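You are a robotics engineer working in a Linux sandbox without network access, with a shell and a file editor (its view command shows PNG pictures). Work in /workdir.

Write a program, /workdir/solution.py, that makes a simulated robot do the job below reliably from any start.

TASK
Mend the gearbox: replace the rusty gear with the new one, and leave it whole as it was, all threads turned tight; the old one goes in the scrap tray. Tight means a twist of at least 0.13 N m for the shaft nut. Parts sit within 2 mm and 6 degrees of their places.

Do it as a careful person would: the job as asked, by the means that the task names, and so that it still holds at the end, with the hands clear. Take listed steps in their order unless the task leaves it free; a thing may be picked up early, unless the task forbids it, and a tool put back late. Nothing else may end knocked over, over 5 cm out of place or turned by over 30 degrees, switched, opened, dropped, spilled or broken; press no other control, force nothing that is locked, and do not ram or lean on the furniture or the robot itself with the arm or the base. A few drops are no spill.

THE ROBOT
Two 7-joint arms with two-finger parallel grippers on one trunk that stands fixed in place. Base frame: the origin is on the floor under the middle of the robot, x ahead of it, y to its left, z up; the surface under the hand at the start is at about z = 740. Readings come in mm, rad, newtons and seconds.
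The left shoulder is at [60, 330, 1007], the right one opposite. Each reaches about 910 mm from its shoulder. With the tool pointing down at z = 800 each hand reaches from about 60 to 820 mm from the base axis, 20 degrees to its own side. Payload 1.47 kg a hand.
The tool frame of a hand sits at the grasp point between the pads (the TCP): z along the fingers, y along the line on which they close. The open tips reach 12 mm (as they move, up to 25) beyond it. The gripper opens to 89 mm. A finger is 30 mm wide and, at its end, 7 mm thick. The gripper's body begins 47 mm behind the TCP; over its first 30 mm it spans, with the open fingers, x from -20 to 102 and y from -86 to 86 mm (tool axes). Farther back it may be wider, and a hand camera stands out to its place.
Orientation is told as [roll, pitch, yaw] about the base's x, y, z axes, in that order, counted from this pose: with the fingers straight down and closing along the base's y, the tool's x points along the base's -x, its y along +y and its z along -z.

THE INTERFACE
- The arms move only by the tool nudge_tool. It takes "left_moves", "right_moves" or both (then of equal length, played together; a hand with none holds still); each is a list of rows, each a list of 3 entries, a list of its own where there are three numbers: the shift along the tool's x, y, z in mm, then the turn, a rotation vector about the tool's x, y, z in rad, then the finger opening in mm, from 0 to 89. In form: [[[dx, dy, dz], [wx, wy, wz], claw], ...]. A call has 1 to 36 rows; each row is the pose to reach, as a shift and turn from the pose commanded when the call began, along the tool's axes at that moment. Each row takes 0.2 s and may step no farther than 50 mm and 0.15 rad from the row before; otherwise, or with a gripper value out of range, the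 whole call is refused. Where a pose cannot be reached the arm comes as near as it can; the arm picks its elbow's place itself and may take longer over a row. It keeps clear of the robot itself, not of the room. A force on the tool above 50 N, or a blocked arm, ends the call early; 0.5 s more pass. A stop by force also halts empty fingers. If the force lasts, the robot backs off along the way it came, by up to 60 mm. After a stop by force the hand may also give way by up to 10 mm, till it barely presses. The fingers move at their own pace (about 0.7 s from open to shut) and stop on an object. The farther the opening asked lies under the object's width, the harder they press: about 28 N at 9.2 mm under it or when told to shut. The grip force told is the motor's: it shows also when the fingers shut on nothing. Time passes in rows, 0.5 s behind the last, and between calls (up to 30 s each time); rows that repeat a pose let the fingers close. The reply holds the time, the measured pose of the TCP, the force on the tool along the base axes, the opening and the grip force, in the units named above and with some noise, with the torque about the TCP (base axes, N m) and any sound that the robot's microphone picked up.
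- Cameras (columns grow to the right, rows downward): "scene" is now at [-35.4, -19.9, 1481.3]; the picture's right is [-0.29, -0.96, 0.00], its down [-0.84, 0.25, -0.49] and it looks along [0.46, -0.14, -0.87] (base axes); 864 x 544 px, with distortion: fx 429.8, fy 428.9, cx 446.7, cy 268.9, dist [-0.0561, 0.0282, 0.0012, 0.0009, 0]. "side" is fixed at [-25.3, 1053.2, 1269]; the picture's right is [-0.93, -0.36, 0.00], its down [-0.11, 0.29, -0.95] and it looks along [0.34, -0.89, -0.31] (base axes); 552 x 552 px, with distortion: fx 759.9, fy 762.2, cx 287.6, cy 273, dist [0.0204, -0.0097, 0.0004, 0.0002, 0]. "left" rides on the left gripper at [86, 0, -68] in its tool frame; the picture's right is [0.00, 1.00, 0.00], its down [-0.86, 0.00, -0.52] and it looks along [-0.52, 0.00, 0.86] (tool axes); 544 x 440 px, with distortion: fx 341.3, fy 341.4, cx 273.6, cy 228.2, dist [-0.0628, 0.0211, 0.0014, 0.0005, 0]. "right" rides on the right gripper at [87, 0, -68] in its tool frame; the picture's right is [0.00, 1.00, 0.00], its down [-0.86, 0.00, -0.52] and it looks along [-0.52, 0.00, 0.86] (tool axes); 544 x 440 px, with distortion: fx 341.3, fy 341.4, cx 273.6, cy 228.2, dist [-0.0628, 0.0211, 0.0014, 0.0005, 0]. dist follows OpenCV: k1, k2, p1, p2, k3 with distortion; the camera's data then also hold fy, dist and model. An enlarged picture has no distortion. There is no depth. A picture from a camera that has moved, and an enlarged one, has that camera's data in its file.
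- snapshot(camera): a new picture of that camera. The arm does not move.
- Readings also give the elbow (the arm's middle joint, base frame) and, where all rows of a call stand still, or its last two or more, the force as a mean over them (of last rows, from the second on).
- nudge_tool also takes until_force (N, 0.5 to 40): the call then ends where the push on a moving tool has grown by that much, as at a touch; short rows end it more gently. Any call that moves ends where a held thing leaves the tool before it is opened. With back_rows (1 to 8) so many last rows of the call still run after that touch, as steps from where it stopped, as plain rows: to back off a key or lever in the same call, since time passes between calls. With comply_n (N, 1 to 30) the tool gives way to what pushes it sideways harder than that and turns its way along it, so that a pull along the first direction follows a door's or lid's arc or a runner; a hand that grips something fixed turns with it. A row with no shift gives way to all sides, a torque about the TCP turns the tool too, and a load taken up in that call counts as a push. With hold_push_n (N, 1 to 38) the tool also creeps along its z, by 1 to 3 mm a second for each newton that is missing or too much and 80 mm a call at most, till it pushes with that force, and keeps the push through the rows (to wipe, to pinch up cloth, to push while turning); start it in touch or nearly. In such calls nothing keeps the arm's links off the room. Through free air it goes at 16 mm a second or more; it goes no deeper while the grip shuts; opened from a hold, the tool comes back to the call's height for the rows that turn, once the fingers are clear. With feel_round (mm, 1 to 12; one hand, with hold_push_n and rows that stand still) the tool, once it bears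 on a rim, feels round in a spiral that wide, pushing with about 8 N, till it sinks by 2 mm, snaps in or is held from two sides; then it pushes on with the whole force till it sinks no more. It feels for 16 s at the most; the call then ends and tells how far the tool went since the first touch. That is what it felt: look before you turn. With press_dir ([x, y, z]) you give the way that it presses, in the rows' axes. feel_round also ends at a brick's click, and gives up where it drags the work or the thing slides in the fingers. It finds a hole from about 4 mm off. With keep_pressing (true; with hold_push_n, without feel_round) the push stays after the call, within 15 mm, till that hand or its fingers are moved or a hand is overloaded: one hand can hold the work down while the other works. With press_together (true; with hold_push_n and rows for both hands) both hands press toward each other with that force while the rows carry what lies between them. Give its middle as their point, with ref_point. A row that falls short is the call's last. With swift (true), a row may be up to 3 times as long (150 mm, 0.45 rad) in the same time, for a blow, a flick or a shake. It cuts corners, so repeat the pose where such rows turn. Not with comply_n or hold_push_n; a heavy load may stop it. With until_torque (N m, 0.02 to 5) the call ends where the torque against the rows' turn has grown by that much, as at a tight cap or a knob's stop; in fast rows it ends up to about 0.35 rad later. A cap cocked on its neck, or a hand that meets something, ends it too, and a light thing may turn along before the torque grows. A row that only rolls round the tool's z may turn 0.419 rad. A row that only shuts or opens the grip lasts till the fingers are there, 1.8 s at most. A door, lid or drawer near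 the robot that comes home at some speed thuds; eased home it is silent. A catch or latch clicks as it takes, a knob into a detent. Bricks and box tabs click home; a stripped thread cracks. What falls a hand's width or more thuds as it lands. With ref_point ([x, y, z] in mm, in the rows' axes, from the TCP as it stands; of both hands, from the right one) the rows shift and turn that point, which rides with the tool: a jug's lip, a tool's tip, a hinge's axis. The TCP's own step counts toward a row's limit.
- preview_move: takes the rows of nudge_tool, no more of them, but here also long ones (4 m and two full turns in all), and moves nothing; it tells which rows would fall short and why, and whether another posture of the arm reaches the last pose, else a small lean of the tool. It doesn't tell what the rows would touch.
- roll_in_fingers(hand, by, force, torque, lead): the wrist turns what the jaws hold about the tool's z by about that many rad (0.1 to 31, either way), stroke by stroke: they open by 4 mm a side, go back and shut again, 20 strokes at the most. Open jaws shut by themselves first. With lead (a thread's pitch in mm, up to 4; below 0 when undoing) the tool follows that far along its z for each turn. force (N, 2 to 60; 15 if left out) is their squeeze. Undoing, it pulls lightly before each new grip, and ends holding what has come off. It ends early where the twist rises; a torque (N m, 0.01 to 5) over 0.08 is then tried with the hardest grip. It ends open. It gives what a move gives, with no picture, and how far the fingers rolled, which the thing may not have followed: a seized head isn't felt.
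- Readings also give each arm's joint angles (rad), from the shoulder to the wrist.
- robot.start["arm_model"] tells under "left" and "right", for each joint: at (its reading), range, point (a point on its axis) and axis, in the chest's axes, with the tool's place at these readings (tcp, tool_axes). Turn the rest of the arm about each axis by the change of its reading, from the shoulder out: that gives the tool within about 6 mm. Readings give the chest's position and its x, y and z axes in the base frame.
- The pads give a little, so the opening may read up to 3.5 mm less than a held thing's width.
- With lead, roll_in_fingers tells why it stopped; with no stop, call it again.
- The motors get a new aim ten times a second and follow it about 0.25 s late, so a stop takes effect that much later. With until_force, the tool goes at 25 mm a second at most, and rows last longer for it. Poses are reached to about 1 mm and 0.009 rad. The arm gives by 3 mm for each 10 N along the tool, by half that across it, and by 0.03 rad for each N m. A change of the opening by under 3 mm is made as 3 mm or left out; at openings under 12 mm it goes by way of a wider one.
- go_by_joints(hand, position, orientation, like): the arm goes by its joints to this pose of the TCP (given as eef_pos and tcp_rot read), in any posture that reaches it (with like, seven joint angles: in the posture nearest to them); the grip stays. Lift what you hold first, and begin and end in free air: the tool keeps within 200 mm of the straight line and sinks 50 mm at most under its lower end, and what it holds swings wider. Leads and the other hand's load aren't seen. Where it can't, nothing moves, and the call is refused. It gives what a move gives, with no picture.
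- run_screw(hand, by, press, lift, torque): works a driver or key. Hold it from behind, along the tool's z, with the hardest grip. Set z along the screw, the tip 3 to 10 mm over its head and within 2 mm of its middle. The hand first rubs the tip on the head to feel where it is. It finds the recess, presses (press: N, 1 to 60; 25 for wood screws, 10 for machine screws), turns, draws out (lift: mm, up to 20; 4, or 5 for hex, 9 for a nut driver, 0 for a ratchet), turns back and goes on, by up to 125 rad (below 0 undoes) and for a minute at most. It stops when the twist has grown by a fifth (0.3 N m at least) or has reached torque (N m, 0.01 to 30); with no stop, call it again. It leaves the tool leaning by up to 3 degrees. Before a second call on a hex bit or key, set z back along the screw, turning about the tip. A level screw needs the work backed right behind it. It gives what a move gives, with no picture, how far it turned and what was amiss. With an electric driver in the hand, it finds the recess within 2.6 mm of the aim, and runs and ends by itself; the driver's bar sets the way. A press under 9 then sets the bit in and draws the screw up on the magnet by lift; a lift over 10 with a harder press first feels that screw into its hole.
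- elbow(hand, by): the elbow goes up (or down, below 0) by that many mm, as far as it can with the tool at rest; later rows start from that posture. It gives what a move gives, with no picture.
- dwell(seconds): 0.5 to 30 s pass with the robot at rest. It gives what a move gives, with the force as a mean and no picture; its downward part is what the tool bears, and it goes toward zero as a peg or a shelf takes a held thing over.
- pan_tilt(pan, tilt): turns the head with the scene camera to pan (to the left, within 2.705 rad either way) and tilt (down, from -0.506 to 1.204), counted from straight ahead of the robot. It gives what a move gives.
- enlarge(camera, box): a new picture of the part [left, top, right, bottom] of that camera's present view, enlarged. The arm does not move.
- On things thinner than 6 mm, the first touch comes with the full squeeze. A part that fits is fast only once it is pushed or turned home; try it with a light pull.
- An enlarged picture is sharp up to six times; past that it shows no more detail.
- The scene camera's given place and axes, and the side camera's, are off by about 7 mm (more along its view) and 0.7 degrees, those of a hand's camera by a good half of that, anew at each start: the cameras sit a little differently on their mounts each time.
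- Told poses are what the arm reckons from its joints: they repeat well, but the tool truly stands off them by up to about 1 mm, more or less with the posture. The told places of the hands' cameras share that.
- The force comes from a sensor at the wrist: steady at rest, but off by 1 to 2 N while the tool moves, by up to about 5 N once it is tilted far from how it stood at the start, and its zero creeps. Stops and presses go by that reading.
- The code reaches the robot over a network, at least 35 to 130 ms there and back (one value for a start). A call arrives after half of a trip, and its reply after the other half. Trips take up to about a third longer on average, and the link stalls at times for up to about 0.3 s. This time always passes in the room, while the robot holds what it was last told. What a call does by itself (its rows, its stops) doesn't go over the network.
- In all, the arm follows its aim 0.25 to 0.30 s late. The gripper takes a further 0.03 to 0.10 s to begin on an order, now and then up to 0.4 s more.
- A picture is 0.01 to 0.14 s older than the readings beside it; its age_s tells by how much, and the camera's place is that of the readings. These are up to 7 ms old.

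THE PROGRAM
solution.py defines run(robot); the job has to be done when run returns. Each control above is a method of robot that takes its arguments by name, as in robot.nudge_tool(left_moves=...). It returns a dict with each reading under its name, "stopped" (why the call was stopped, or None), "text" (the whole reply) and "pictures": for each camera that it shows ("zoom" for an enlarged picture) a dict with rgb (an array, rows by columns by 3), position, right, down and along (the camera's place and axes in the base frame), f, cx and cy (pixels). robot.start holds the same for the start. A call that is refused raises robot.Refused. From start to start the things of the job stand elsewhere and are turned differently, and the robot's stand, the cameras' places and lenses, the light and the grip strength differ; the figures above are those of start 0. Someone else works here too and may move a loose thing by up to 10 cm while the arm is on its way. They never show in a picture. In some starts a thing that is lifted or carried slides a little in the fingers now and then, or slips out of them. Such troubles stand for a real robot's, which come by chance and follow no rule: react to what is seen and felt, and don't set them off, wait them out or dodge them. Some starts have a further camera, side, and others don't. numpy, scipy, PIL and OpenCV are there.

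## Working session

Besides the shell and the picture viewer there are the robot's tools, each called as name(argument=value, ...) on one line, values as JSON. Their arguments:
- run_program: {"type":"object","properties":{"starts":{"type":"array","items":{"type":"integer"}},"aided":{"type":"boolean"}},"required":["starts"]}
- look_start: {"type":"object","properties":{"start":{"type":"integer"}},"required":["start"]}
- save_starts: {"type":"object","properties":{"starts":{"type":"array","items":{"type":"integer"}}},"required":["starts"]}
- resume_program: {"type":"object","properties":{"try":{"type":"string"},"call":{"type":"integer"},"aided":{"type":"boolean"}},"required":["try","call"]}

Start 0 reads:
time: 0.0
left_eef_pos: [380.8, 89.7, 1107.0]
left_tcp_rot: [0.001, 0.0, 0.002]
left_wrist_force: [0.0, 0.0, 0.0]
left_ft_torque: [0.0, 0.0, 0.0]
left_opening: 88.8
left_grasp_force: 0.1
left_joint angles: [0.667, -0.251, -0.019, 1.902, -0.005, 1.492, -2.492]
left_elbow: [42.9, 344.0, 1304.0]
right_eef_pos: [366.7, -282.3, 1085.6]
right_tcp_rot: [0.0, 0.0, 0.002]
right_wrist_force: [0.0, 0.0, 0.0]
right_ft_torque: [0.0, 0.0, 0.0]
right_opening: 88.8
right_grasp_force: 0.0
right_joint angles: [1.251, -0.843, -0.679, 2.183, -0.49, 1.665, -2.433]
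right_elbow: [31.0, -522.0, 1232.0]
chest position: [0.2, 0.1, 1006.8]
chest axes: [[1.0, 0.0004, 0.0], [-0.0004, 1.0, 0.0], [0.0, 0.0, 1.0]]
head pan, tilt: [-0.29, 1.065]
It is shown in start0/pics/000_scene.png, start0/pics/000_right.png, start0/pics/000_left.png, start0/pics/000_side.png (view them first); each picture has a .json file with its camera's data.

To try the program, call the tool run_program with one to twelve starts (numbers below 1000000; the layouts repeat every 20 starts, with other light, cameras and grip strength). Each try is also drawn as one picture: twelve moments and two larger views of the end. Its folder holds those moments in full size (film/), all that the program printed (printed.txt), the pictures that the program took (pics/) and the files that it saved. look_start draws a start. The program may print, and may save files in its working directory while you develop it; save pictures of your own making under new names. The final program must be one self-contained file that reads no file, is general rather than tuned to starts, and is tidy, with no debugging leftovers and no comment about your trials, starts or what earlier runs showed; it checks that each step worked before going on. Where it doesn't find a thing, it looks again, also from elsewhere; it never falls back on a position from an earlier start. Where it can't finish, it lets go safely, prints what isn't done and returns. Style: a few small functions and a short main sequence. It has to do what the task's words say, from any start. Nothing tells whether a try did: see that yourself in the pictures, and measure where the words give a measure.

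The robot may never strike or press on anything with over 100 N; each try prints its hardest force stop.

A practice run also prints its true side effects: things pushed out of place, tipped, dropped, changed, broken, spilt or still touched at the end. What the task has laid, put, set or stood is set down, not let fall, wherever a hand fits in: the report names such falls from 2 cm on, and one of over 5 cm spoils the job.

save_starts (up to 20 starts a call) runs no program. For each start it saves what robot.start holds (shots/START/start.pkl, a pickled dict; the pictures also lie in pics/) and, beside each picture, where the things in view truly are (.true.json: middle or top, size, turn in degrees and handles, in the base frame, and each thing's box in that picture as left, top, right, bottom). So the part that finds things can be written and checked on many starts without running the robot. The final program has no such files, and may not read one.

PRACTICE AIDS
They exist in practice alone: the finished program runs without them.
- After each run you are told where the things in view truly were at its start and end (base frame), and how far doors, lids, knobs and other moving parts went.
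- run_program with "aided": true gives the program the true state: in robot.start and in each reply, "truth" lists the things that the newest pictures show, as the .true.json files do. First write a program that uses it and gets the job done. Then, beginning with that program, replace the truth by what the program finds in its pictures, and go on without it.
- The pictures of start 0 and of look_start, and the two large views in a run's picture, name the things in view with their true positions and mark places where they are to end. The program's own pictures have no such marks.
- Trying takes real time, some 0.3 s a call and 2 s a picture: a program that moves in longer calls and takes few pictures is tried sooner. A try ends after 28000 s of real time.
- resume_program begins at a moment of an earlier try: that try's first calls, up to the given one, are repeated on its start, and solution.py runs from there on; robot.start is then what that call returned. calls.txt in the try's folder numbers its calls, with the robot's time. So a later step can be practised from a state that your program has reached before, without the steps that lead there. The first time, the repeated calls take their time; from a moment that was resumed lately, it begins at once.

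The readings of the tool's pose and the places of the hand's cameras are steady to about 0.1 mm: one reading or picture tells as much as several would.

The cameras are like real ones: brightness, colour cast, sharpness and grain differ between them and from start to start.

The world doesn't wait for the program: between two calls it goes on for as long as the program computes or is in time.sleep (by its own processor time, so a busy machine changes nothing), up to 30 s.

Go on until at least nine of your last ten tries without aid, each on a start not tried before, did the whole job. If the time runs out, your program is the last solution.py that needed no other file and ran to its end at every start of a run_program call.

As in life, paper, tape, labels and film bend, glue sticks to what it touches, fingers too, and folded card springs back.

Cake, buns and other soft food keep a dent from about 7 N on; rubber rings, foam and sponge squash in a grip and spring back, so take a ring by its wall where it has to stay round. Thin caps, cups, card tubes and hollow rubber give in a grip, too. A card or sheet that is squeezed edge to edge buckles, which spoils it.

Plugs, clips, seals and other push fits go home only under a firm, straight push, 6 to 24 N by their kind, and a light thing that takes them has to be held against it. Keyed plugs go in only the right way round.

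```bash
cd /workdir; ls -laR . | head -50; cat start0/pics/*.json; nproc; free -g; python3 -V
```

```text
.:
total 16
drwxr-xr-x  4 agent agent 4096 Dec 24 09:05 .
drwxr-xr-x 22 root  root  4096 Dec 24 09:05 ..
drwxr-xr-x  2 agent agent 4096 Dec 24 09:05 pics
drwxr-xr-x  3 agent agent 4096 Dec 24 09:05 start0

./pics:
total 8
drwxr-xr-x 2 agent agent 4096 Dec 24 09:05 .
drwxr-xr-x 4 agent agent 4096 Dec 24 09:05 ..

./start0:
total 12
drwxr-xr-x 3 agent agent 4096 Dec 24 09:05 .
drwxr-xr-x 4 agent agent 4096 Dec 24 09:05 ..
drwxr-xr-x 2 agent agent 4096 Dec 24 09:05 pics

./start0/pics:
total 1752
drwxr-xr-x 2 agent agent   4096 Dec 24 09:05 .
drwxr-xr-x 3 agent agent   4096 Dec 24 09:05 ..
-rw-r--r-- 1 agent agent    270 Jan  1  1970 000_left.json
-rw-r--r-- 1 agent agent 341780 Jan  1  1970 000_left.png
-rw-r--r-- 1 agent agent    273 Jan  1  1970 000_right.json
-rw-r--r-- 1 agent agent 363793 Jan  1  1970 000_right.png
-rw-r--r-- 1 agent agent    275 Jan  1  1970 000_scene.json
-rw-r--r-- 1 agent agent 691111 Jan  1  1970 000_scene.png
-rw-r--r-- 1 agent agent    274 Jan  1  1970 000_side.json
-rw-r--r-- 1 agent agent 365276 Jan  1  1970 000_side.png
{"position": [294.6, 89.0, 1173.9], "right": [-0.0014, 1.0, 0.0012], "down": [0.8562, 0.0005, 0.5167], "along": [0.5167, 0.0018, -0.8562], "f": 341.3, "cx": 273.6, "cy": 228.2, "fy": 341.4, "dist": [-0.0628, 0.0211, 0.0014, 0.0005, 0], "model": "radial", "age_s": 0.078}{"position": [280.8, -283.5, 1153.6], "right": [-0.0019, 1.0, -0.0007], "down": [0.8556, 0.0021, 0.5177], "along": [0.5177, 0.0004, -0.8556], "f": 341.3, "cx": 273.6, "cy": 228.2, "fy": 341.4, "dist": [-0.0628, 0.0211, 0.0014, 0.0005, 0], "model": "radial", "age_s": 0.078}{"position": [-35.4, -19.9, 1481.3], "right": [-0.2861, -0.9582, 0.0], "down": [-0.8379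, 0.2502, -0.4851], "along": [0.4648, -0.1388, -0.8745], "f": 429.8, "cx": 446.7, "cy": 268.9, "fy": 428.9, "dist": [-0.0561, 0.0282, 0.0012, 0.0009, 0], "model": "radial", "age_s": 0.078}{"position": [-25.3, 1053.2, 1269.0], "right": [-0.9323, -0.3616, 0.0], "down": [-0.1114, 0.2873, -0.9513], "along": [0.344, -0.887, -0.3082], "f": 759.9, "cx": 287.6, "cy": 273.0, "fy": 762.2, "dist": [0.0204, -0.0097, 0.0004, 0.0002, 0], "model": "radial", "age_s": 0.078}2
               total        used        free      shared  buff/cache   available
Mem:               3           0           3           0           0           3
Swap:              0           0           0
Python 3.13.15
```

View /workdir/start0/pics/000_scene.png

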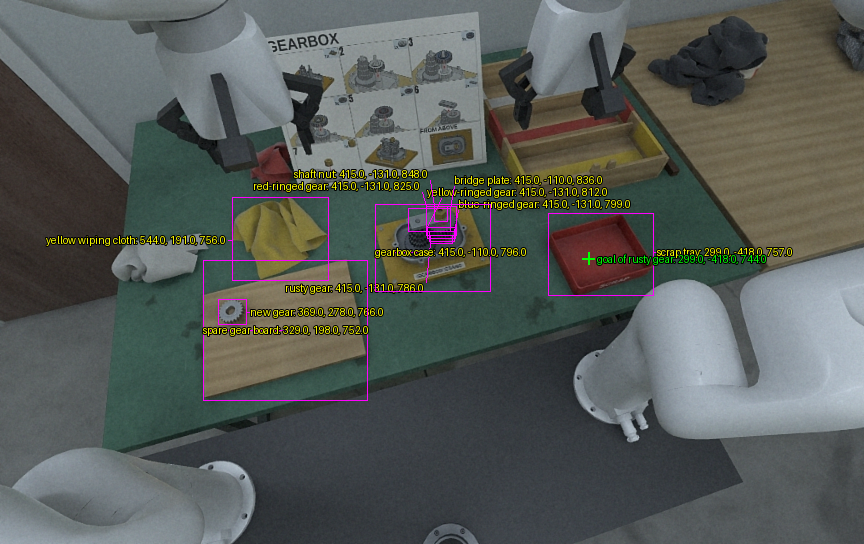

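View /workdir/start0/pics/000_right.png

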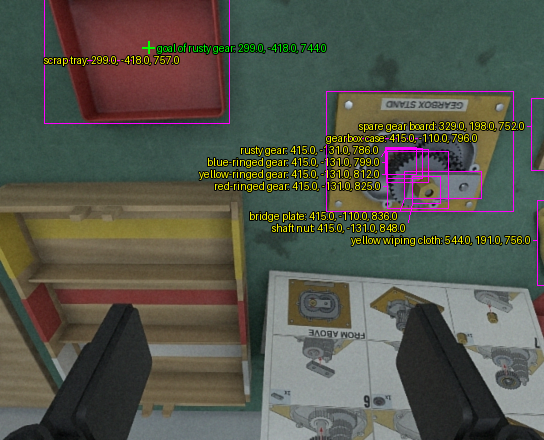

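View /workdir/start0/pics/000_left.png

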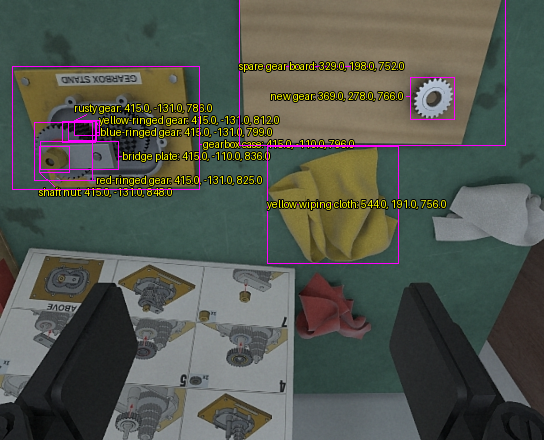

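View /workdir/start0/pics/000_side.png

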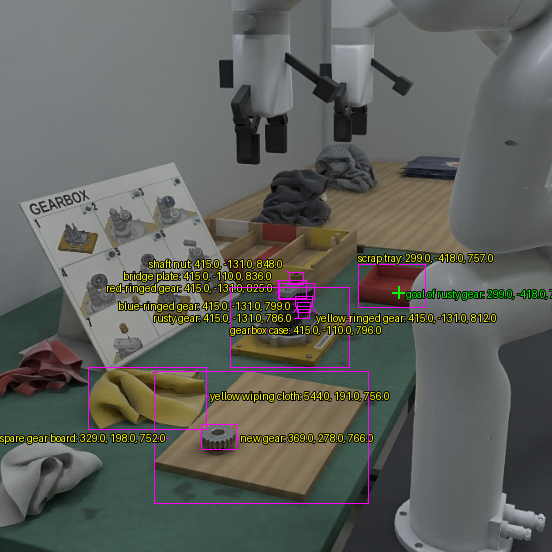

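save_starts(starts=[0,1,2,3,4,5,6,7,8,9,10,11,12,13,14,15,16,17,18,19])

```text
shots/0: start.pkl, pics/000_scene.true.json, pics/000_right.true.json, pics/000_left.true.json, pics/000_side.true.json
shots/1: start.pkl, pics/000_scene.true.json, pics/000_right.true.json, pics/000_left.true.json, pics/000_side.true.json
shots/2: start.pkl, pics/000_scene.true.json, pics/000_right.true.json, pics/000_left.true.json, pics/000_side.true.json
shots/3: start.pkl, pics/000_scene.true.json, pics/000_right.true.json, pics/000_left.true.json, pics/000_side.true.json
shots/4: start.pkl, pics/000_scene.true.json, pics/000_right.true.json, pics/000_left.true.json, pics/000_side.true.json
shots/5: start.pkl, pics/000_scene.true.json, pics/000_right.true.json, pics/000_left.true.json, pics/000_side.true.json
shots/6: start.pkl, pics/000_scene.true.json, pics/000_right.true.json, pics/000_left.true.json, pics/000_side.true.json
shots/7: start.pkl, pics/000_scene.true.json, pics/000_right.true.json, pics/000_left.true.json, pics/000_side.true.json
shots/8: start.pkl, pics/000_scene.true.json, pics/000_right.true.json, pics/000_left.true.json, pics/000_side.true.json
shots/9: start.pkl, pics/000_scene.true.json, pics/000_right.true.json, pics/000_left.true.json, pics/000_side.true.json
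shots/10: start.pkl, pics/000_scene.true.json, pics/000_right.true.json, pics/000_left.true.json, pics/000_side.true.json
shots/11: start.pkl, pics/000_scene.true.json, pics/000_right.true.json, pics/000_left.true.json, pics/000_side.true.json
shots/12: start.pkl, pics/000_scene.true.json, pics/000_right.true.json, pics/000_left.true.json, pics/000_side.true.json
shots/13: start.pkl, pics/000_scene.true.json, pics/000_right.true.json, pics/000_left.true.json, pics/000_side.true.json
shots/14: start.pkl, pics/000_scene.true.json, pics/000_right.true.json, pics/000_left.true.json, pics/000_side.true.json
shots/15: start.pkl, pics/000_scene.true.json, pics/000_right.true.json, pics/000_left.true.json, pics/000_side.true.json
shots/16: start.pkl, pics/000_scene.true.json, pics/000_right.true.json, pics/000_left.true.json, pics/000_side.true.json
shots/17: start.pkl, pics/000_scene.true.json, pics/000_right.true.json, pics/000_left.true.json, pics/000_side.true.json
shots/18: start.pkl, pics/000_scene.true.json, pics/000_right.true.json, pics/000_left.true.json, pics/000_side.true.json
shots/19: start.pkl, pics/000_scene.true.json, pics/000_right.true.json, pics/000_left.true.json, pics/000_side.true.json
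```

```bash
cd /workdir; ls shots/0 shots/0/pics; cat shots/0/pics/000_scene.true.json; python3 -c "
import pickle
d=pickle.load(open('shots/0/start.pkl','rb'))
for k,v in d.items():
    if k=='pictures':
        for c,p in v.items(): print(c,{a:(b if a!='rgb' else b.shape) for a,b in p.items()})
    else: print(k,repr(v))
"; pip list 2>/dev/null
```

```text
shots/0:
pics
start.pkl

shots/0/pics:
000_left.json
000_left.png
000_left.true.json
000_right.json
000_right.png
000_right.true.json
000_scene.json
000_scene.png
000_scene.true.json
000_side.json
000_side.png
000_side.true.json
{"time_s": 0.0, "things": [{"name": "new gear", "centre": [369.0, 278.0, 766.0], "size": [43.0, 43.0, 13.0], "yaw": -90.0, "tilt": 0, "foot_top_z": [760.0, 773.0], "box": [218, 299, 246, 324]}, {"name": "blue-ringed gear", "centre": [415.0, -131.0, 799.0], "size": [48.0, 48.0, 13.0], "yaw": -90.0, "tilt": 0, "foot_top_z": [793.0, 806.0], "box": [429, 231, 454, 241]}, {"name": "yellow-ringed gear", "centre": [415.0, -131.0, 812.0], "size": [53.0, 53.0, 13.0], "yaw": -90.0, "tilt": 0, "foot_top_z": [806.0, 819.0], "box": [427, 227, 455, 238]}, {"name": "red-ringed gear", "centre": [415.0, -131.0, 825.0], "size": [58.0, 58.0, 13.0], "yaw": -90.0, "tilt": 0, "foot_top_z": [819.0, 832.0], "box": [426, 206, 456, 235]}, {"name": "bridge plate", "centre": [415.0, -110.0, 836.0], "size": [72.0, 26.0, 9.0], "yaw": -90.0, "tilt": 0, "foot_top_z": [832.0, 841.0], "box": [408, 208, 450, 231]}, {"name": "shaft nut", "centre": [415.0, -131.0, 848.0], "size": [23.0, 23.0, 15.0], "yaw": -90.0, "tilt": 0, "foot_top_z": [841.0, 856.0], "box": [434, 206, 447, 221]}, {"name": "rusty gear", "centre": [415.0, -131.0, 786.0], "size": [43.0, 43.0, 13.0], "yaw": -90.0, "tilt": 0, "foot_top_z": [780.0, 793.0], "box":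 [430, 235, 452, 243]}, {"name": "scrap tray", "top": [299.0, -418.0, 744.0], "size": [150.0, 120.0], "yaw": -89.0}, {"name": "scrap tray", "centre": [299.0, -418.0, 757.0], "size": [160.0, 130.0, 35.0], "yaw": -89.0, "tilt": 0, "foot_top_z": [740.0, 775.0], "box": [548, 213, 653, 295]}, {"name": "gearbox case", "centre": [415.0, -110.0, 796.0], "size": [200.0, 150.0, 113.0], "yaw": -90.0, "tilt": 0, "foot_top_z": [740.0, 853.0], "box": [375, 204, 490, 291]}, {"name": "spare gear board", "centre": [329.0, 198.0, 752.0], "size": [280.0, 200.0, 25.0], "yaw": -90.0, "tilt": 0, "foot_top_z": [740.0, 765.0], "box": [203, 260, 367, 400]}, {"name": "yellow wiping cloth", "centre": [544.0, 191.0, 756.0], "corners": [[437.0, 230.0, 742.0], [497.0, 86.0, 751.0], [610.0, 152.0, 750.0], [548.0, 280.0, 742.0]], "top_z": 790.0, "own_corners": [[503.0, 228.0, 741.0], [589.0, 198.0, 741.0], [486.0, 136.0, 766.0], [437.0, 230.0, 742.0]], "lies_open": 0.32, "box": [232, 197, 328, 280]}]}stopped None
text 'time: 0.0\nleft_eef_pos: [380.8, 89.7, 1107.0]\nleft_tcp_rot: [0.001, 0.0, 0.002]\nleft_wrist_force: [0.0, 0.0, 0.0]\nleft_ft_torque: [0.0, 0.0, 0.0]\nleft_opening: 88.8\nleft_grasp_force: 0.1\nleft_joint angles: [0.667, -0.251, -0.019, 1.902, -0.005, 1.492, -2.492]\nleft_elbow: [42.9, 344.0, 1304.0]\nright_eef_pos: [366.7, -282.3, 1085.6]\nright_tcp_rot: [0.0, 0.0, 0.002]\nright_wrist_force: [0.0, 0.0, 0.0]\nright_ft_torque: [0.0, 0.0, 0.0]\nright_opening: 88.8\nright_grasp_force: 0.0\nright_joint angles: [1.251, -0.843, -0.679, 2.183, -0.49, 1.665, -2.433]\nright_elbow: [31.0, -522.0, 1232.0]\nchest position: [0.2, 0.1, 1006.8]\nchest axes: [[1.0, 0.0004, 0.0], [-0.0004, 1.0, 0.0], [0.0, 0.0, 1.0]]\nhead pan, tilt: [-0.29, 1.065]'
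time 0.0
left_eef_pos [380.8, 89.7, 1107.0]
left_tcp_rot [0.001, 0.0, 0.002]
left_wrist_force [0.0, 0.0, 0.0]
left_ft_torque [0.0, 0.0, 0.0]
left_opening 88.8
left_grasp_force 0.1
left_joint angles [0.667, -0.251, -0.019, 1.902, -0.005, 1.492, -2.492]
left_elbow [42.9, 344.0, 1304.0]
right_eef_pos [366.7, -282.3, 1085.6]
right_tcp_rot [0.0, 0.0, 0.002]
right_wrist_force [0.0, 0.0, 0.0]
right_ft_torque [0.0, 0.0, 0.0]
right_opening 88.8
right_grasp_force 0.0
right_joint angles [1.251, -0.843, -0.679, 2.183, -0.49, 1.665, -2.433]
right_elbow [31.0, -522.0, 1232.0]
chest position [0.2, 0.1, 1006.8]
chest axes [[1.0, 0.0004, 0.0], [-0.0004, 1.0, 0.0], [0.0, 0.0, 1.0]]
head pan, tilt [-0.29, 1.065]
scene {'position': array([ -35.4,  -19.9, 1481.3]), 'right': array([-0.2861, -0.9582,  0.    ]), 'down': array([-0.8379,  0.2502, -0.4851]), 'along': array([ 0.4648, -0.1388, -0.8745]), 'f': 429.8, 'cx': 446.7, 'cy': 268.9, 'fy': 428.9, 'dist': array([-0.0561,  0.0282,  0.0012,  0.0009,  0.    ]), 'model': 'radial', 'age_s': 0.078, 'rgb': (544, 864, 3)}
right {'position': array([ 280.8, -283.5, 1153.6]), 'right': array([-1.9e-03,  1.0e+00, -7.0e-04]), 'down': array([0.8556, 0.0021, 0.5177]), 'along': array([ 5.177e-01,  4.000e-04, -8.556e-01]), 'f': 341.3, 'cx': 273.6, 'cy': 228.2, 'fy': 341.4, 'dist': array([-0.0628,  0.0211,  0.0014,  0.0005,  0.    ]), 'model': 'radial', 'age_s': 0.078, 'rgb': (440, 544, 3)}
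left {'position': array([ 294.6,   89. , 1173.9]), 'right': array([-0.0014,  1.    ,  0.0012]), 'down': array([8.562e-01, 5.000e-04, 5.167e-01]), 'along': array([ 0.5167,  0.0018, -0.8562]), 'f': 341.3, 'cx': 273.6, 'cy': 228.2, 'fy': 341.4, 'dist': array([-0.0628,  0.0211,  0.0014,  0.0005,  0.    ]), 'model': 'radial', 'age_s': 0.078, 'rgb': (440, 544, 3)}
side {'position': array([ -25.3, 1053.2, 1269. ]), 'right': array([-0.9323, -0.3616,  0.    ]), 'down': array([-0.1114,  0.2873, -0.9513]), 'along': array([ 0.344 , -0.887 , -0.3082]), 'f': 759.9, 'cx': 287.6, 'cy': 273.0, 'fy': 762.2, 'dist': array([ 0.0204, -0.0097,  0.0004,  0.0002,  0.    ]), 'model': 'radial', 'age_s': 0.078, 'rgb': (552, 552, 3)}
arm_model {'left': {'at': [0.66619, -0.25168, -0.01868, 1.90189, -0.00576, 1.49261, -2.4925], 'range': [[-3.05433, 3.05433], [-2.02458, 2.05949], [-3.05433, 3.05433], [-0.05236, 3.15905], [-3.05433, 3.05433], [-1.65806, 3.10669], [-3.05433, 3.05433]], 'point': [[60.0, 330.0, 0.0], [60.0, 330.0, 0.0], [2.6, 375.1, 283.8], [43.2, 344.5, 296.8], [320.5, 134.8, 346.9], [320.5, 134.8, 346.9], [381.0, 89.1, 249.8]], 'axis': [[0.0, 0.0, -1.0], [0.6179, 0.7862, 0.0], [0.1958, -0.1539, -0.9685], [0.6036, 0.7973, -0.0047], [-0.7946, 0.602, 0.0793], [0.604, 0.797, 0.0011], [0.0004, -0.0016, 1.0]], 'slides': [False, False, False, False, False, False, False], 'tcp': [380.9, 89.4, 100.0], 'tool_axes': [[-1.0, -0.0006, 0.0004], [-0.0006, 1.0, 0.0016], [-0.0004, 0.0016, -1.0]]}, 'right': {'at': [1.2521, -0.84334, -0.67841, 2.18271, -0.49079, 1.66487, -2.43316], 'range': [[-3.05433, 3.05433], [-2.02458, 2.05949], [-3.05433, 3.05433], [-0.05236, 3.15905], [-3.05433, 3.05433], [-1.65806, 3.10669], [-3.05433, 3.05433]], 'point': [[60.0, -330.0, 0.0], [60.0, -330.0, 0.0], [-8.6, -537.8, 194.8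], [31.2, -522.3, 225.4], [308.8, -331.9, 325.6], [308.8, -331.9, 325.6], [366.4, -282.4, 228.6]], 'axis': [[0.0, 0.0, 1.0], [-0.9496, 0.3133, 0.0], [-0.234, -0.7093, 0.665], [-0.6086, 0.6403, 0.4687], [0.7551, 0.6489, 0.0939], [-0.6517, 0.7584, -0.0005], [0.0004, -0.0003, -1.0]], 'slides': [False, False, False, False, False, False, False], 'tcp': [366.5, -282.5, 78.8], 'tool_axes': [[-1.0, -0.0015, -0.0004], [-0.0015, 1.0, -0.0003], [0.0004, -0.0003, -1.0]]}}
```

```bash
cd /workdir; mkdir -p mine; python3 -c "
import pickle,numpy as np,cv2
for part in range(5):
    ims=[]
    for s in range(part*4,part*4+4):
        d=pickle.load(open(f'shots/{s}/start.pkl','rb'))
        im=d['pictures']['scene']['rgb'][:,:,::-1].copy()
        cv2.putText(im,str(s),(10,30),0,1,(0,255,255),2)
        ims.append(im)
    cv2.imwrite(f'mine/scenes{part}.jpg',np.vstack([np.hstack(ims[:2]),np.hstack(ims[2:])]))
"
```

```text
(no output)
```

View /workdir/mine/scenes0.jpg

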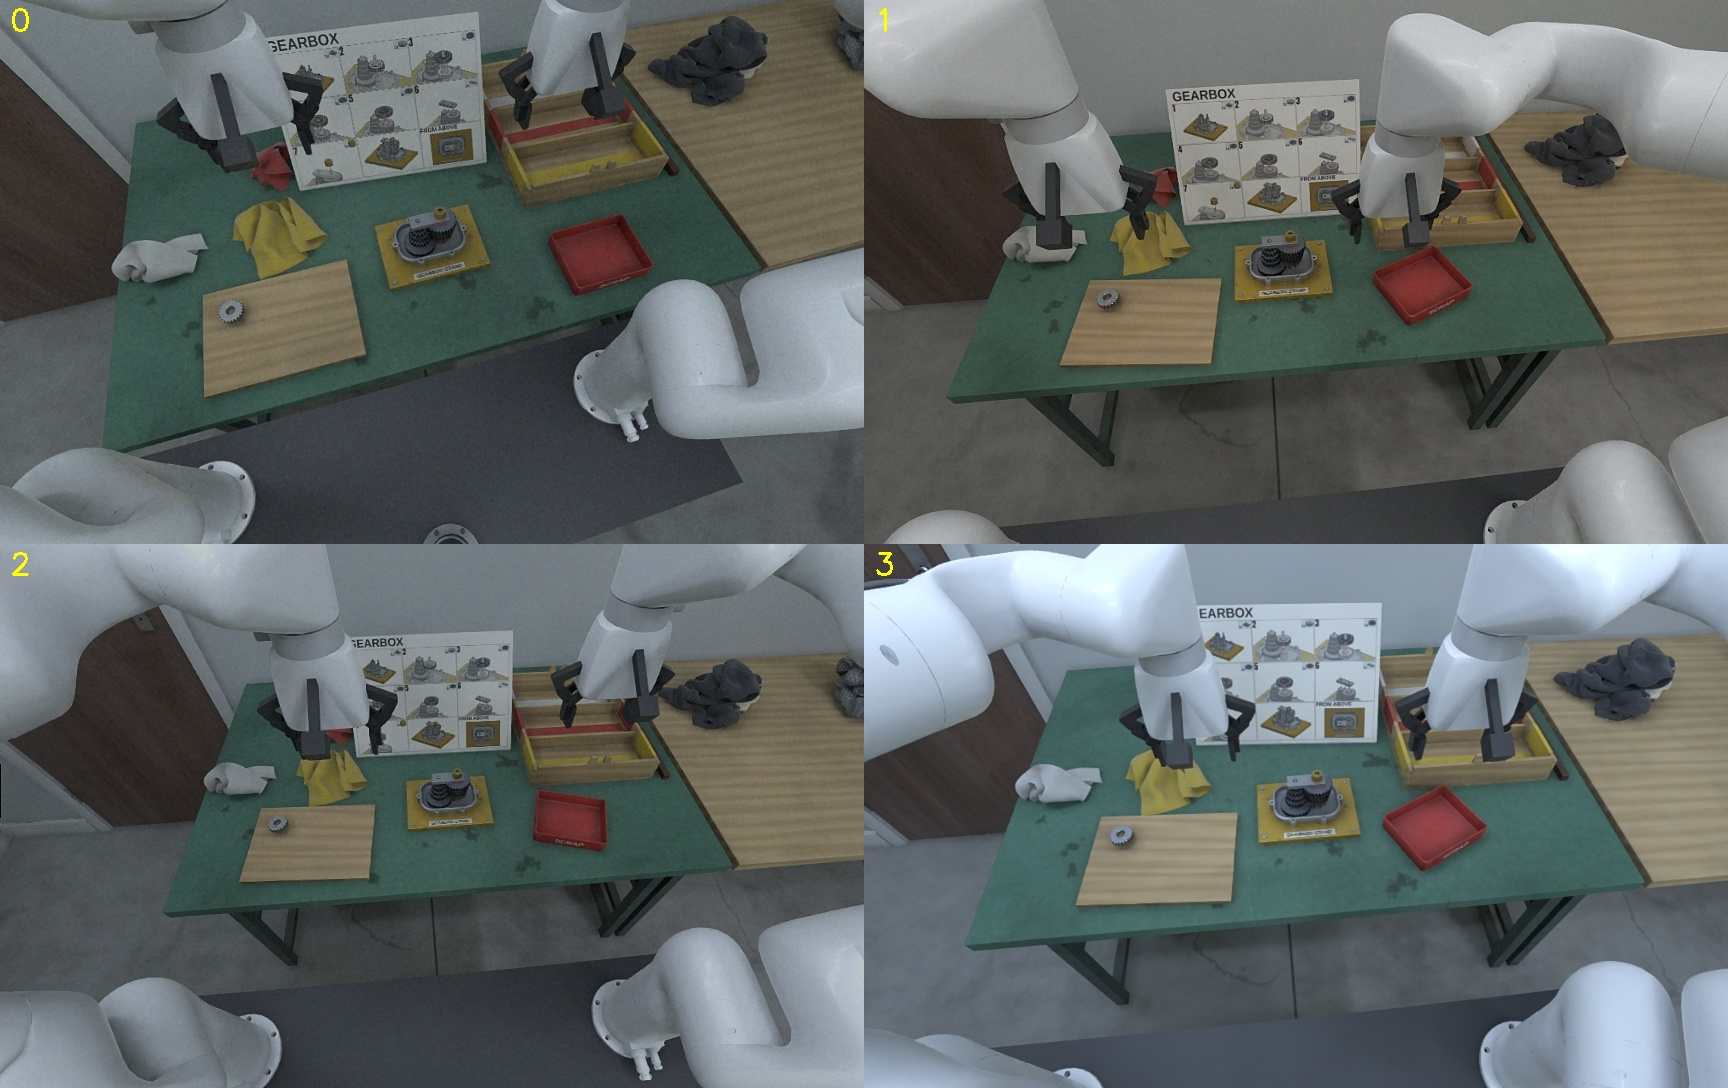

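View /workdir/mine/scenes1.jpg

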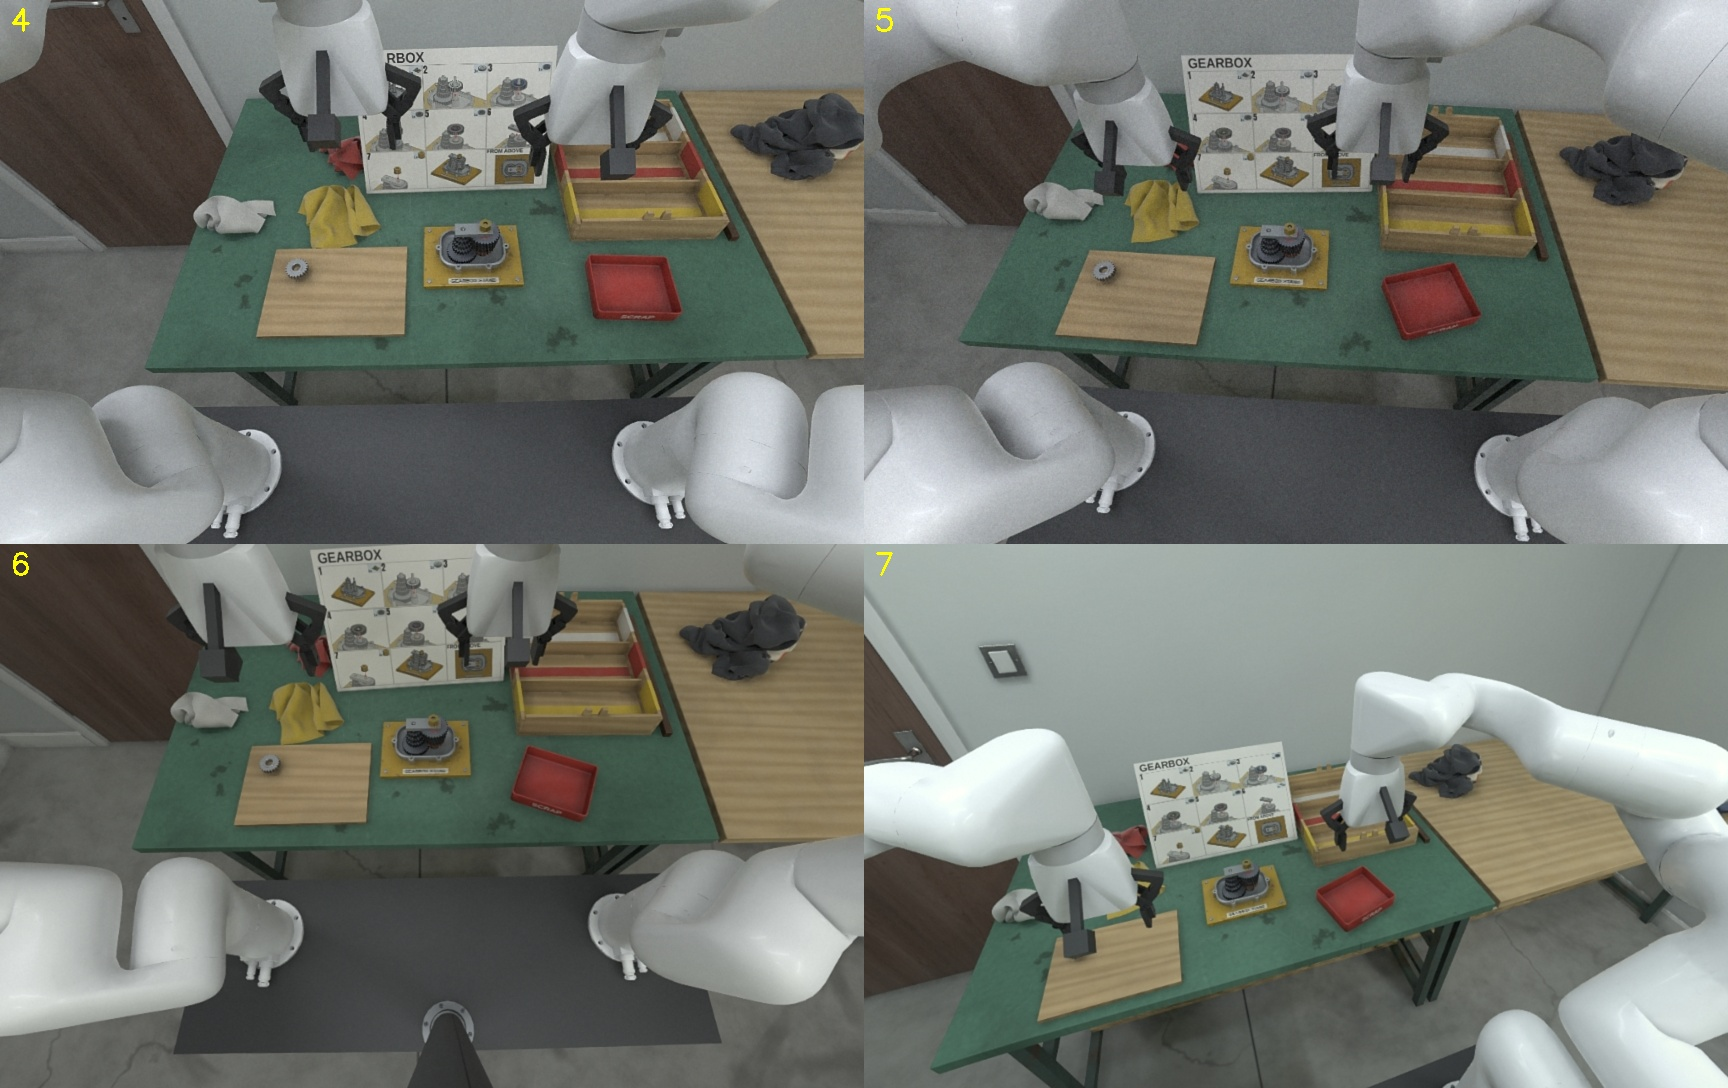

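```bash
cd /workdir; python3 -c "
import json,glob,pickle
for s in range(20):
    T={}
    for f in glob.glob(f'shots/{s}/pics/*.true.json'):
        for t in json.load(open(f))['things']:
            if 'centre' in t: T[t['name']]=t
    d=pickle.load(open(f'shots/{s}/start.pkl','rb'))
    print('==',s,list(d['pictures']),d['left_eef_pos'],d['right_eef_pos'],d['chest position'],d['head pan, tilt'])
    print('  ','; '.join(f\"{n.replace(' gear','').replace('-ringed','')} {[int(x) for x in t['centre']]} {[int(x) for x in t.get('size',[])]} {t.get('yaw')}\" for n,t in T.items()))
"; python3 -c "import cv2,scipy,numpy; print(cv2.__version__,scipy.__version__,numpy.__version__)"; python3 -c "import matplotlib"; which gcc
```

```text
== 0 ['scene', 'right', 'left', 'side'] [380.8, 89.7, 1107.0] [366.7, -282.3, 1085.6] [0.2, 0.1, 1006.8] [-0.29, 1.065]
   new [369, 278, 766] [43, 43, 13] -90.0; blue [415, -131, 799] [48, 48, 13] -90.0; yellow [415, -131, 812] [53, 53, 13] -90.0; red [415, -131, 825] [58, 58, 13] -90.0; bridge plate [415, -110, 836] [72, 26, 9] -90.0; shaft nut [415, -131, 848] [23, 23, 15] -90.0; rusty [415, -131, 786] [43, 43, 13] -90.0; scrap tray [299, -418, 757] [160, 130, 35] -89.0; gearbox case [415, -110, 796] [200, 150, 113] -90.0; spare board [329, 198, 752] [280, 200, 25] -90.0; yellow wiping cloth [544, 191, 756] [] None
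== 1 ['scene', 'right', 'left', 'side'] [411.0, 212.7, 1098.4] [432.4, -165.5, 1037.4] [-0.2, -0.1, 1007.0] [-0.094, 0.864]
   new [560, 341, 766] [43, 43, 13] -94.0; blue [615, -31, 799] [48, 48, 13] -90.0; yellow [615, -31, 812] [53, 53, 13] -90.0; red [615, -31, 825] [58, 58, 13] -90.0; bridge plate [615, -10, 836] [72, 26, 9] -90.0; shaft nut [615, -31, 848] [23, 23, 15] -90.0; rusty [615, -31, 786] [43, 43, 13] -90.0; scrap tray [540, -293, 757] [160, 130, 35] -67.0; gearbox case [615, -10, 796] [200, 150, 113] -90.0; spare board [514, 265, 752] [280, 200, 25] -94.0
== 2 ['scene', 'right', 'left', 'side'] [377.3, 106.4, 1131.2] [416.5, -274.5, 1122.3] [0.0, -0.2, 1006.9] [-0.086, 0.913]
   new [524, 339, 766] [43, 43, 13] -93.0; blue [565, -81, 799] [48, 48, 13] -90.0; yellow [565, -81, 812] [53, 53, 13] -90.0; red [565, -81, 825] [58, 58, 13] -90.0; bridge plate [565, -60, 836] [72, 26, 9] -90.0; shaft nut [565, -81, 848] [23, 23, 15] -90.0; rusty [565, -81, 786] [43, 43, 13] -90.0; scrap tray [480, -338, 757] [160, 130, 35] -106.0; spare board [480, 261, 752] [280, 200, 25] -93.0; gearbox case [565, -60, 796] [200, 150, 113] -90.0
== 3 ['scene', 'right', 'left', 'side'] [452.1, 99.3, 1044.6] [396.8, -239.4, 1078.7] [-0.0, 0.0, 1007.1] [-0.105, 0.901]
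   new [524, 304, 766] [43, 43, 13] -93.0; blue [565, -81, 799] [48, 48, 13] -90.0; yellow [565, -81, 812] [53, 53, 13] -90.0; red [565, -81, 825] [58, 58, 13] -90.0; bridge plate [565, -60, 836] [72, 26, 9] -90.0; shaft nut [565, -81, 848] [23, 23, 15] -90.0; rusty [565, -81, 786] [43, 43, 13] -90.0; spare board [479, 227, 752] [280, 200, 25] -93.0; gearbox case [565, -60, 796] [200, 150, 113] -90.0; scrap tray [491, -305, 757] [160, 130, 35] -64.0; yellow wiping cloth [694, 241, 756] [] None
== 4 ['scene', 'right', 'left', 'side'] [377.5, 103.9, 1141.7] [354.0, -167.6, 1116.5] [-0.1, -0.1, 1007.0] [-0.026, 1.021]
   new [430, 295, 767] [43, 43, 13] -90.0; blue [465, -81, 799] [48, 48, 13] -90.0; yellow [465, -81, 812] [53, 53, 13] -90.0; red [465, -81, 825] [58, 58, 13] -90.0; bridge plate [465, -60, 836] [72, 26, 9] -90.0; shaft nut [465, -81, 848] [23, 23, 15] -90.0; rusty [465, -81, 786] [43, 43, 13] -90.0; gearbox case [465, -60, 796] [200, 150, 113] -90.0; spare board [390, 215, 753] [280, 200, 25] -90.0; scrap tray [377, -370, 757] [160, 130, 35] -93.0
== 5 ['scene', 'right', 'left', 'side'] [385.7, 256.6, 1059.0] [387.9, -54.2, 1094.4] [0.1, 0.0, 1007.0] [0.066, 1.014]
   new [395, 452, 766] [43, 43, 13] -90.0; blue [465, 69, 799] [48, 48, 13] -90.0; yellow [465, 69, 812] [53, 53, 13] -90.0; red [465, 69, 825] [58, 58, 13] -90.0; bridge plate [465, 90, 836] [72, 26, 9] -90.0; shaft nut [465, 69, 848] [23, 23, 15] -90.0; rusty [465, 69, 786] [43, 43, 13] -90.0; spare board [355, 372, 752] [280, 200, 25] -90.0; gearbox case [465, 90, 796] [200, 150, 113] -90.0; scrap tray [373, -216, 757] [160, 130, 35] -72.0; yellow wiping cloth [594, 391, 756] [] None
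== 6 ['scene', 'right', 'left', 'side'] [330.3, 211.8, 1138.0] [383.2, -81.9, 1098.7] [0.1, -0.0, 1007.0] [-0.014, 1.134]
   new [420, 384, 766] [43, 43, 13] -89.0; blue [465, 19, 799] [48, 48, 13] -90.0; yellow [465, 19, 812] [53, 53, 13] -90.0; red [465, 19, 825] [58, 58, 13] -90.0; bridge plate [465, 40, 836] [72, 26, 9] -90.0; shaft nut [465, 19, 848] [23, 23, 15] -90.0; rusty [465, 19, 786] [43, 43, 13] -90.0; gearbox case [465, 40, 796] [200, 150, 113] -90.0; scrap tray [364, -238, 757] [160, 130, 35] -111.0; spare board [381, 304, 752] [280, 200, 25] -89.0
== 7 ['scene', 'right', 'left', 'side'] [366.5, 137.6, 1083.9] [435.0, -278.9, 1078.5] [-0.1, 0.0, 1006.9] [-0.305, 0.646]
   new [599, 329, 766] [43, 43, 13] -90.0; blue [665, -81, 799] [48, 48, 13] -90.0; yellow [665, -81, 812] [53, 53, 13] -90.0; red [665, -81, 825] [58, 58, 13] -90.0; bridge plate [665, -60, 836] [72, 26, 9] -90.0; shaft nut [665, -81, 848] [23, 23, 15] -90.0; rusty [665, -81, 786] [43, 43, 13] -90.0; scrap tray [555, -332, 757] [160, 130, 35] -74.0; spare board [559, 249, 752] [280, 200, 25] -90.0
== 8 ['scene', 'right', 'left', 'side'] [348.5, 178.6, 1106.4] [436.9, -153.0, 1062.5] [-0.0, -0.1, 1007.0] [0.04, 1.077]
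   new [367, 360, 766] [43, 43, 13] -92.0; blue [415, -31, 799] [48, 48, 13] -90.0; yellow [415, -31, 812] [53, 53, 13] -90.0; red [415, -31, 825] [58, 58, 13] -90.0; bridge plate [415, -10, 836] [72, 26, 9] -90.0; shaft nut [415, -31, 848] [23, 23, 15] -90.0; rusty [415, -31, 786] [43, 43, 13] -90.0; gearbox case [415, -10, 796] [200, 150, 113] -90.0; scrap tray [313, -257, 757] [160, 130, 35] -126.0; spare board [324, 282, 752] [280, 200, 25] -92.0; gearbox leaflet [693, 4, 873] [420, 193, 265] -91.0; yellow wiping cloth [544, 291, 756] [] None; cloth tote [650, -385, 786] [320, 396, 92] -90.0
== 9 ['scene', 'right', 'left', 'side'] [378.9, 98.9, 1077.6] [422.3, -189.6, 1053.7] [-0.2, -0.1, 1007.0] [-0.113, 0.998]
   new [403, 289, 766] [43, 43, 13] -84.0; blue [465, -81, 799] [48, 48, 13] -90.0; yellow [465, -81, 812] [53, 53, 13] -90.0; red [465, -81, 825] [58, 58, 13] -90.0; bridge plate [465, -60, 836] [72, 26, 9] -90.0; shaft nut [465, -81, 848] [23, 23, 15] -90.0; rusty [465, -81, 786] [43, 43, 13] -90.0; gearbox case [465, -60, 796] [200, 150, 113] -90.0; scrap tray [346, -311, 757] [160, 130, 35] -94.0; spare board [372, 206, 752] [280, 200, 25] -84.0; gearbox leaflet [725, -50, 873] [420, 193, 265] -90.0; yellow wiping cloth [594, 241, 756] [] None
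== 10 ['scene', 'right', 'left', 'side'] [503.1, 32.2, 1035.9] [434.1, -380.9, 1064.5] [-0.1, -0.0, 1006.9] [-0.169, 1.033]
   new [365, 276, 766] [43, 43, 13] -89.0; blue [415, -131, 799] [48, 48, 13] -90.0; yellow [415, -131, 812] [53, 53, 13] -90.0; red [415, -131, 825] [58, 58, 13] -90.0; bridge plate [415, -110, 836] [72, 26, 9] -90.0; shaft nut [415, -131, 848] [23, 23, 15] -90.0; rusty [415, -131, 786] [43, 43, 13] -90.0; gearbox leaflet [683, -84, 873] [420, 193, 265] -91.0; gearbox case [415, -110, 796] [200, 150, 113] -90.0; yellow wiping cloth [544, 191, 756] [] None; scrap tray [311, -380, 757] [160, 130, 35] -92.0; spare board [327, 195, 752] [280, 200, 25] -89.0; red wiping cloth [724, 191, 761] [] None; cloth tote [650, -485, 786] [320, 396, 92] -90.0
== 11 ['scene', 'right', 'left', 'side'] [318.6, 31.2, 1141.9] [366.3, -282.7, 1092.7] [0.1, -0.1, 1007.1] [-0.178, 1.038]
   new [357, 251, 766] [43, 43, 13] -92.0; blue [415, -131, 799] [48, 48, 13] -90.0; yellow [415, -131, 812] [53, 53, 13] -90.0; red [415, -131, 825] [58, 58, 13] -90.0; bridge plate [415, -110, 836] [72, 26, 9] -90.0; shaft nut [415, -131, 848] [23, 23, 15] -90.0; rusty [415, -131, 786] [43, 43, 13] -90.0; scrap tray [334, -364, 757] [160, 130, 35] -64.0; gearbox case [415, -110, 796] [200, 150, 113] -90.0; spare board [314, 173, 752] [280, 200, 25] -92.0; gearbox leaflet [680, -98, 873] [420, 193, 265] -90.0
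== 12 ['scene', 'right', 'left', 'side'] [384.9, 73.5, 1088.4] [391.4, -247.5, 1113.3] [0.1, -0.1, 1007.1] [-0.171, 1.002]
   new [405, 288, 766] [43, 43, 13] -90.0; blue [465, -81, 799] [48, 48, 13] -90.0; yellow [465, -81, 812] [53, 53, 13] -90.0; red [465, -81, 825] [58, 58, 13] -90.0; bridge plate [465, -60, 836] [72, 26, 9] -90.0; shaft nut [465, -81, 848] [23, 23, 15] -90.0; rusty [465, -81, 786] [43, 43, 13] -90.0; gearbox case [465, -60, 796] [200, 150, 113] -90.0; spare board [365, 208, 752] [280, 200, 25] -90.0; scrap tray [405, -335, 757] [160, 130, 35] -77.0; yellow wiping cloth [594, 241, 756] [] None; gearbox leaflet [725, -50, 873] [420, 193, 265] -90.0
== 13 ['scene', 'right', 'left', 'side'] [352.7, 171.3, 1128.8] [361.0, -151.8, 1130.4] [-0.1, -0.1, 1007.0] [-0.035, 1.059]
   new [365, 345, 766] [43, 43, 13] -86.0; blue [415, -31, 799] [48, 48, 13] -90.0; yellow [415, -31, 812] [53, 53, 13] -90.0; red [415, -31, 825] [58, 58, 13] -90.0; bridge plate [415, -10, 836] [72, 26, 9] -90.0; shaft nut [415, -31, 848] [23, 23, 15] -90.0; rusty [415, -31, 786] [43, 43, 13] -90.0; spare board [331, 263, 752] [280, 200, 25] -86.0; scrap tray [329, -249, 757] [160, 130, 35] -115.0; gearbox case [415, -10, 796] [200, 150, 113] -90.0; yellow wiping cloth [544, 291, 756] [] None
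== 14 ['scene', 'right', 'left', 'side'] [344.1, 309.5, 1126.6] [390.1, -28.9, 1063.4] [-0.1, -0.0, 1007.2] [0.264, 1.038]
   new [412, 543, 766] [43, 43, 13] -86.0; blue [465, 119, 799] [48, 48, 13] -90.0; yellow [465, 119, 812] [53, 53, 13] -90.0; red [465, 119, 825] [58, 58, 13] -90.0; bridge plate [465, 140, 836] [72, 26, 9] -90.0; shaft nut [465, 119, 848] [23, 23, 15] -90.0; rusty [465, 119, 786] [43, 43, 13] -90.0; scrap tray [378, -176, 757] [160, 130, 35] -85.0; gearbox case [465, 140, 796] [200, 150, 113] -90.0; spare board [379, 460, 752] [280, 200, 25] -86.0
== 15 ['scene', 'right', 'left', 'side'] [387.8, -51.7, 1101.8] [361.9, -523.6, 1141.8] [-0.2, 0.0, 1007.0] [-0.321, 1.018]
   new [360, 128, 766] [43, 43, 13] -89.0; blue [415, -231, 799] [48, 48, 13] -90.0; yellow [415, -231, 812] [53, 53, 13] -90.0; red [415, -231, 825] [58, 58, 13] -90.0; bridge plate [415, -210, 836] [72, 26, 9] -90.0; shaft nut [415, -231, 848] [23, 23, 15] -90.0; rusty [415, -231, 786] [43, 43, 13] -90.0; spare board [320, 47, 752] [280, 200, 25] -89.0; gearbox case [415, -210, 796] [200, 150, 113] -90.0; scrap tray [349, -509, 757] [160, 130, 35] -75.0; yellow wiping cloth [544, 91, 756] [] None; gearbox leaflet [709, -181, 873] [420, 193, 265] -90.0
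== 16 ['scene', 'right', 'left', 'side'] [383.0, 81.3, 1110.8] [365.4, -283.8, 1095.9] [0.1, 0.1, 1007.0] [-0.122, 1.049]
   new [354, 268, 766] [43, 43, 13] -89.0; blue [415, -131, 799] [48, 48, 13] -90.0; yellow [415, -131, 812] [53, 53, 13] -90.0; red [415, -131, 825] [58, 58, 13] -90.0; bridge plate [415, -110, 836] [72, 26, 9] -90.0; shaft nut [415, -131, 848] [23, 23, 15] -90.0; rusty [415, -131, 786] [43, 43, 13] -90.0; scrap tray [304, -402, 757] [160, 130, 35] -96.0; gearbox case [415, -110, 796] [200, 150, 113] -90.0; spare board [316, 187, 752] [280, 200, 25] -89.0; yellow wiping cloth [544, 191, 756] [] None
== 17 ['scene', 'right', 'left', 'side'] [318.3, 29.5, 1137.6] [455.4, -450.5, 1062.3] [-0.1, -0.0, 1007.0] [-0.148, 0.998]
   new [411, 214, 766] [43, 43, 13] -90.0; blue [465, -181, 799] [48, 48, 13] -90.0; yellow [465, -181, 812] [53, 53, 13] -90.0; red [465, -181, 825] [58, 58, 13] -90.0; bridge plate [465, -160, 836] [72, 26, 9] -90.0; shaft nut [465, -181, 848] [23, 23, 15] -90.0; rusty [465, -181, 786] [43, 43, 13] -90.0; scrap tray [371, -376, 757] [160, 130, 35] -108.0; cloth tote [700, -535, 786] [320, 396, 92] -90.0; spare board [371, 134, 752] [280, 200, 25] -90.0; gearbox case [465, -160, 796] [200, 150, 113] -90.0
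== 18 ['scene', 'right', 'left', 'side'] [376.3, 345.8, 1086.2] [383.9, -77.0, 1069.1] [-0.0, -0.1, 1007.0] [0.159, 1.094]
   new [349, 484, 766] [43, 43, 13] -83.0; blue [415, 69, 799] [48, 48, 13] -90.0; yellow [415, 69, 812] [53, 53, 13] -90.0; red [415, 69, 825] [58, 58, 13] -90.0; bridge plate [415, 90, 836] [72, 26, 9] -90.0; shaft nut [415, 69, 848] [23, 23, 15] -90.0; rusty [415, 69, 786] [43, 43, 13] -90.0; spare board [319, 400, 752] [280, 200, 25] -83.0; gearbox case [415, 90, 796] [200, 150, 113] -90.0; scrap tray [304, -224, 757] [160, 130, 35] -68.0; yellow wiping cloth [544, 391, 756] [] None; gearbox leaflet [703, 109, 873] [420, 193, 265] -90.0
== 19 ['scene', 'right', 'left', 'side'] [428.3, 174.8, 1053.9] [345.3, -184.4, 1116.9] [-0.1, -0.2, 1007.0] [-0.01, 0.876]
   new [575, 288, 766] [43, 43, 13] -89.0; blue [615, -81, 799] [48, 48, 13] -90.0; yellow [615, -81, 812] [53, 53, 13] -90.0; red [615, -81, 825] [58, 58, 13] -90.0; bridge plate [615, -60, 836] [72, 26, 9] -90.0; shaft nut [615, -81, 848] [23, 23, 15] -90.0; rusty [615, -81, 786] [43, 43, 13] -90.0; spare board [537, 208, 752] [280, 200, 25] -89.0; gearbox case [615, -60, 796] [200, 150, 113] -90.0; yellow wiping cloth [744, 241, 756] [] None; scrap tray [560, -319, 757] [160, 130, 35] -97.0
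4.12.0 1.16.1 2.3.5Traceback (most recent call last):
  File "<string>", line 1, in <module>
    import matplotlib
ModuleNotFoundError: No module named 'matplotlib'
which: no gcc in (/usr/local/sbin:/usr/local/bin:/usr/sbin:/usr/bin:/sbin:/bin)
```

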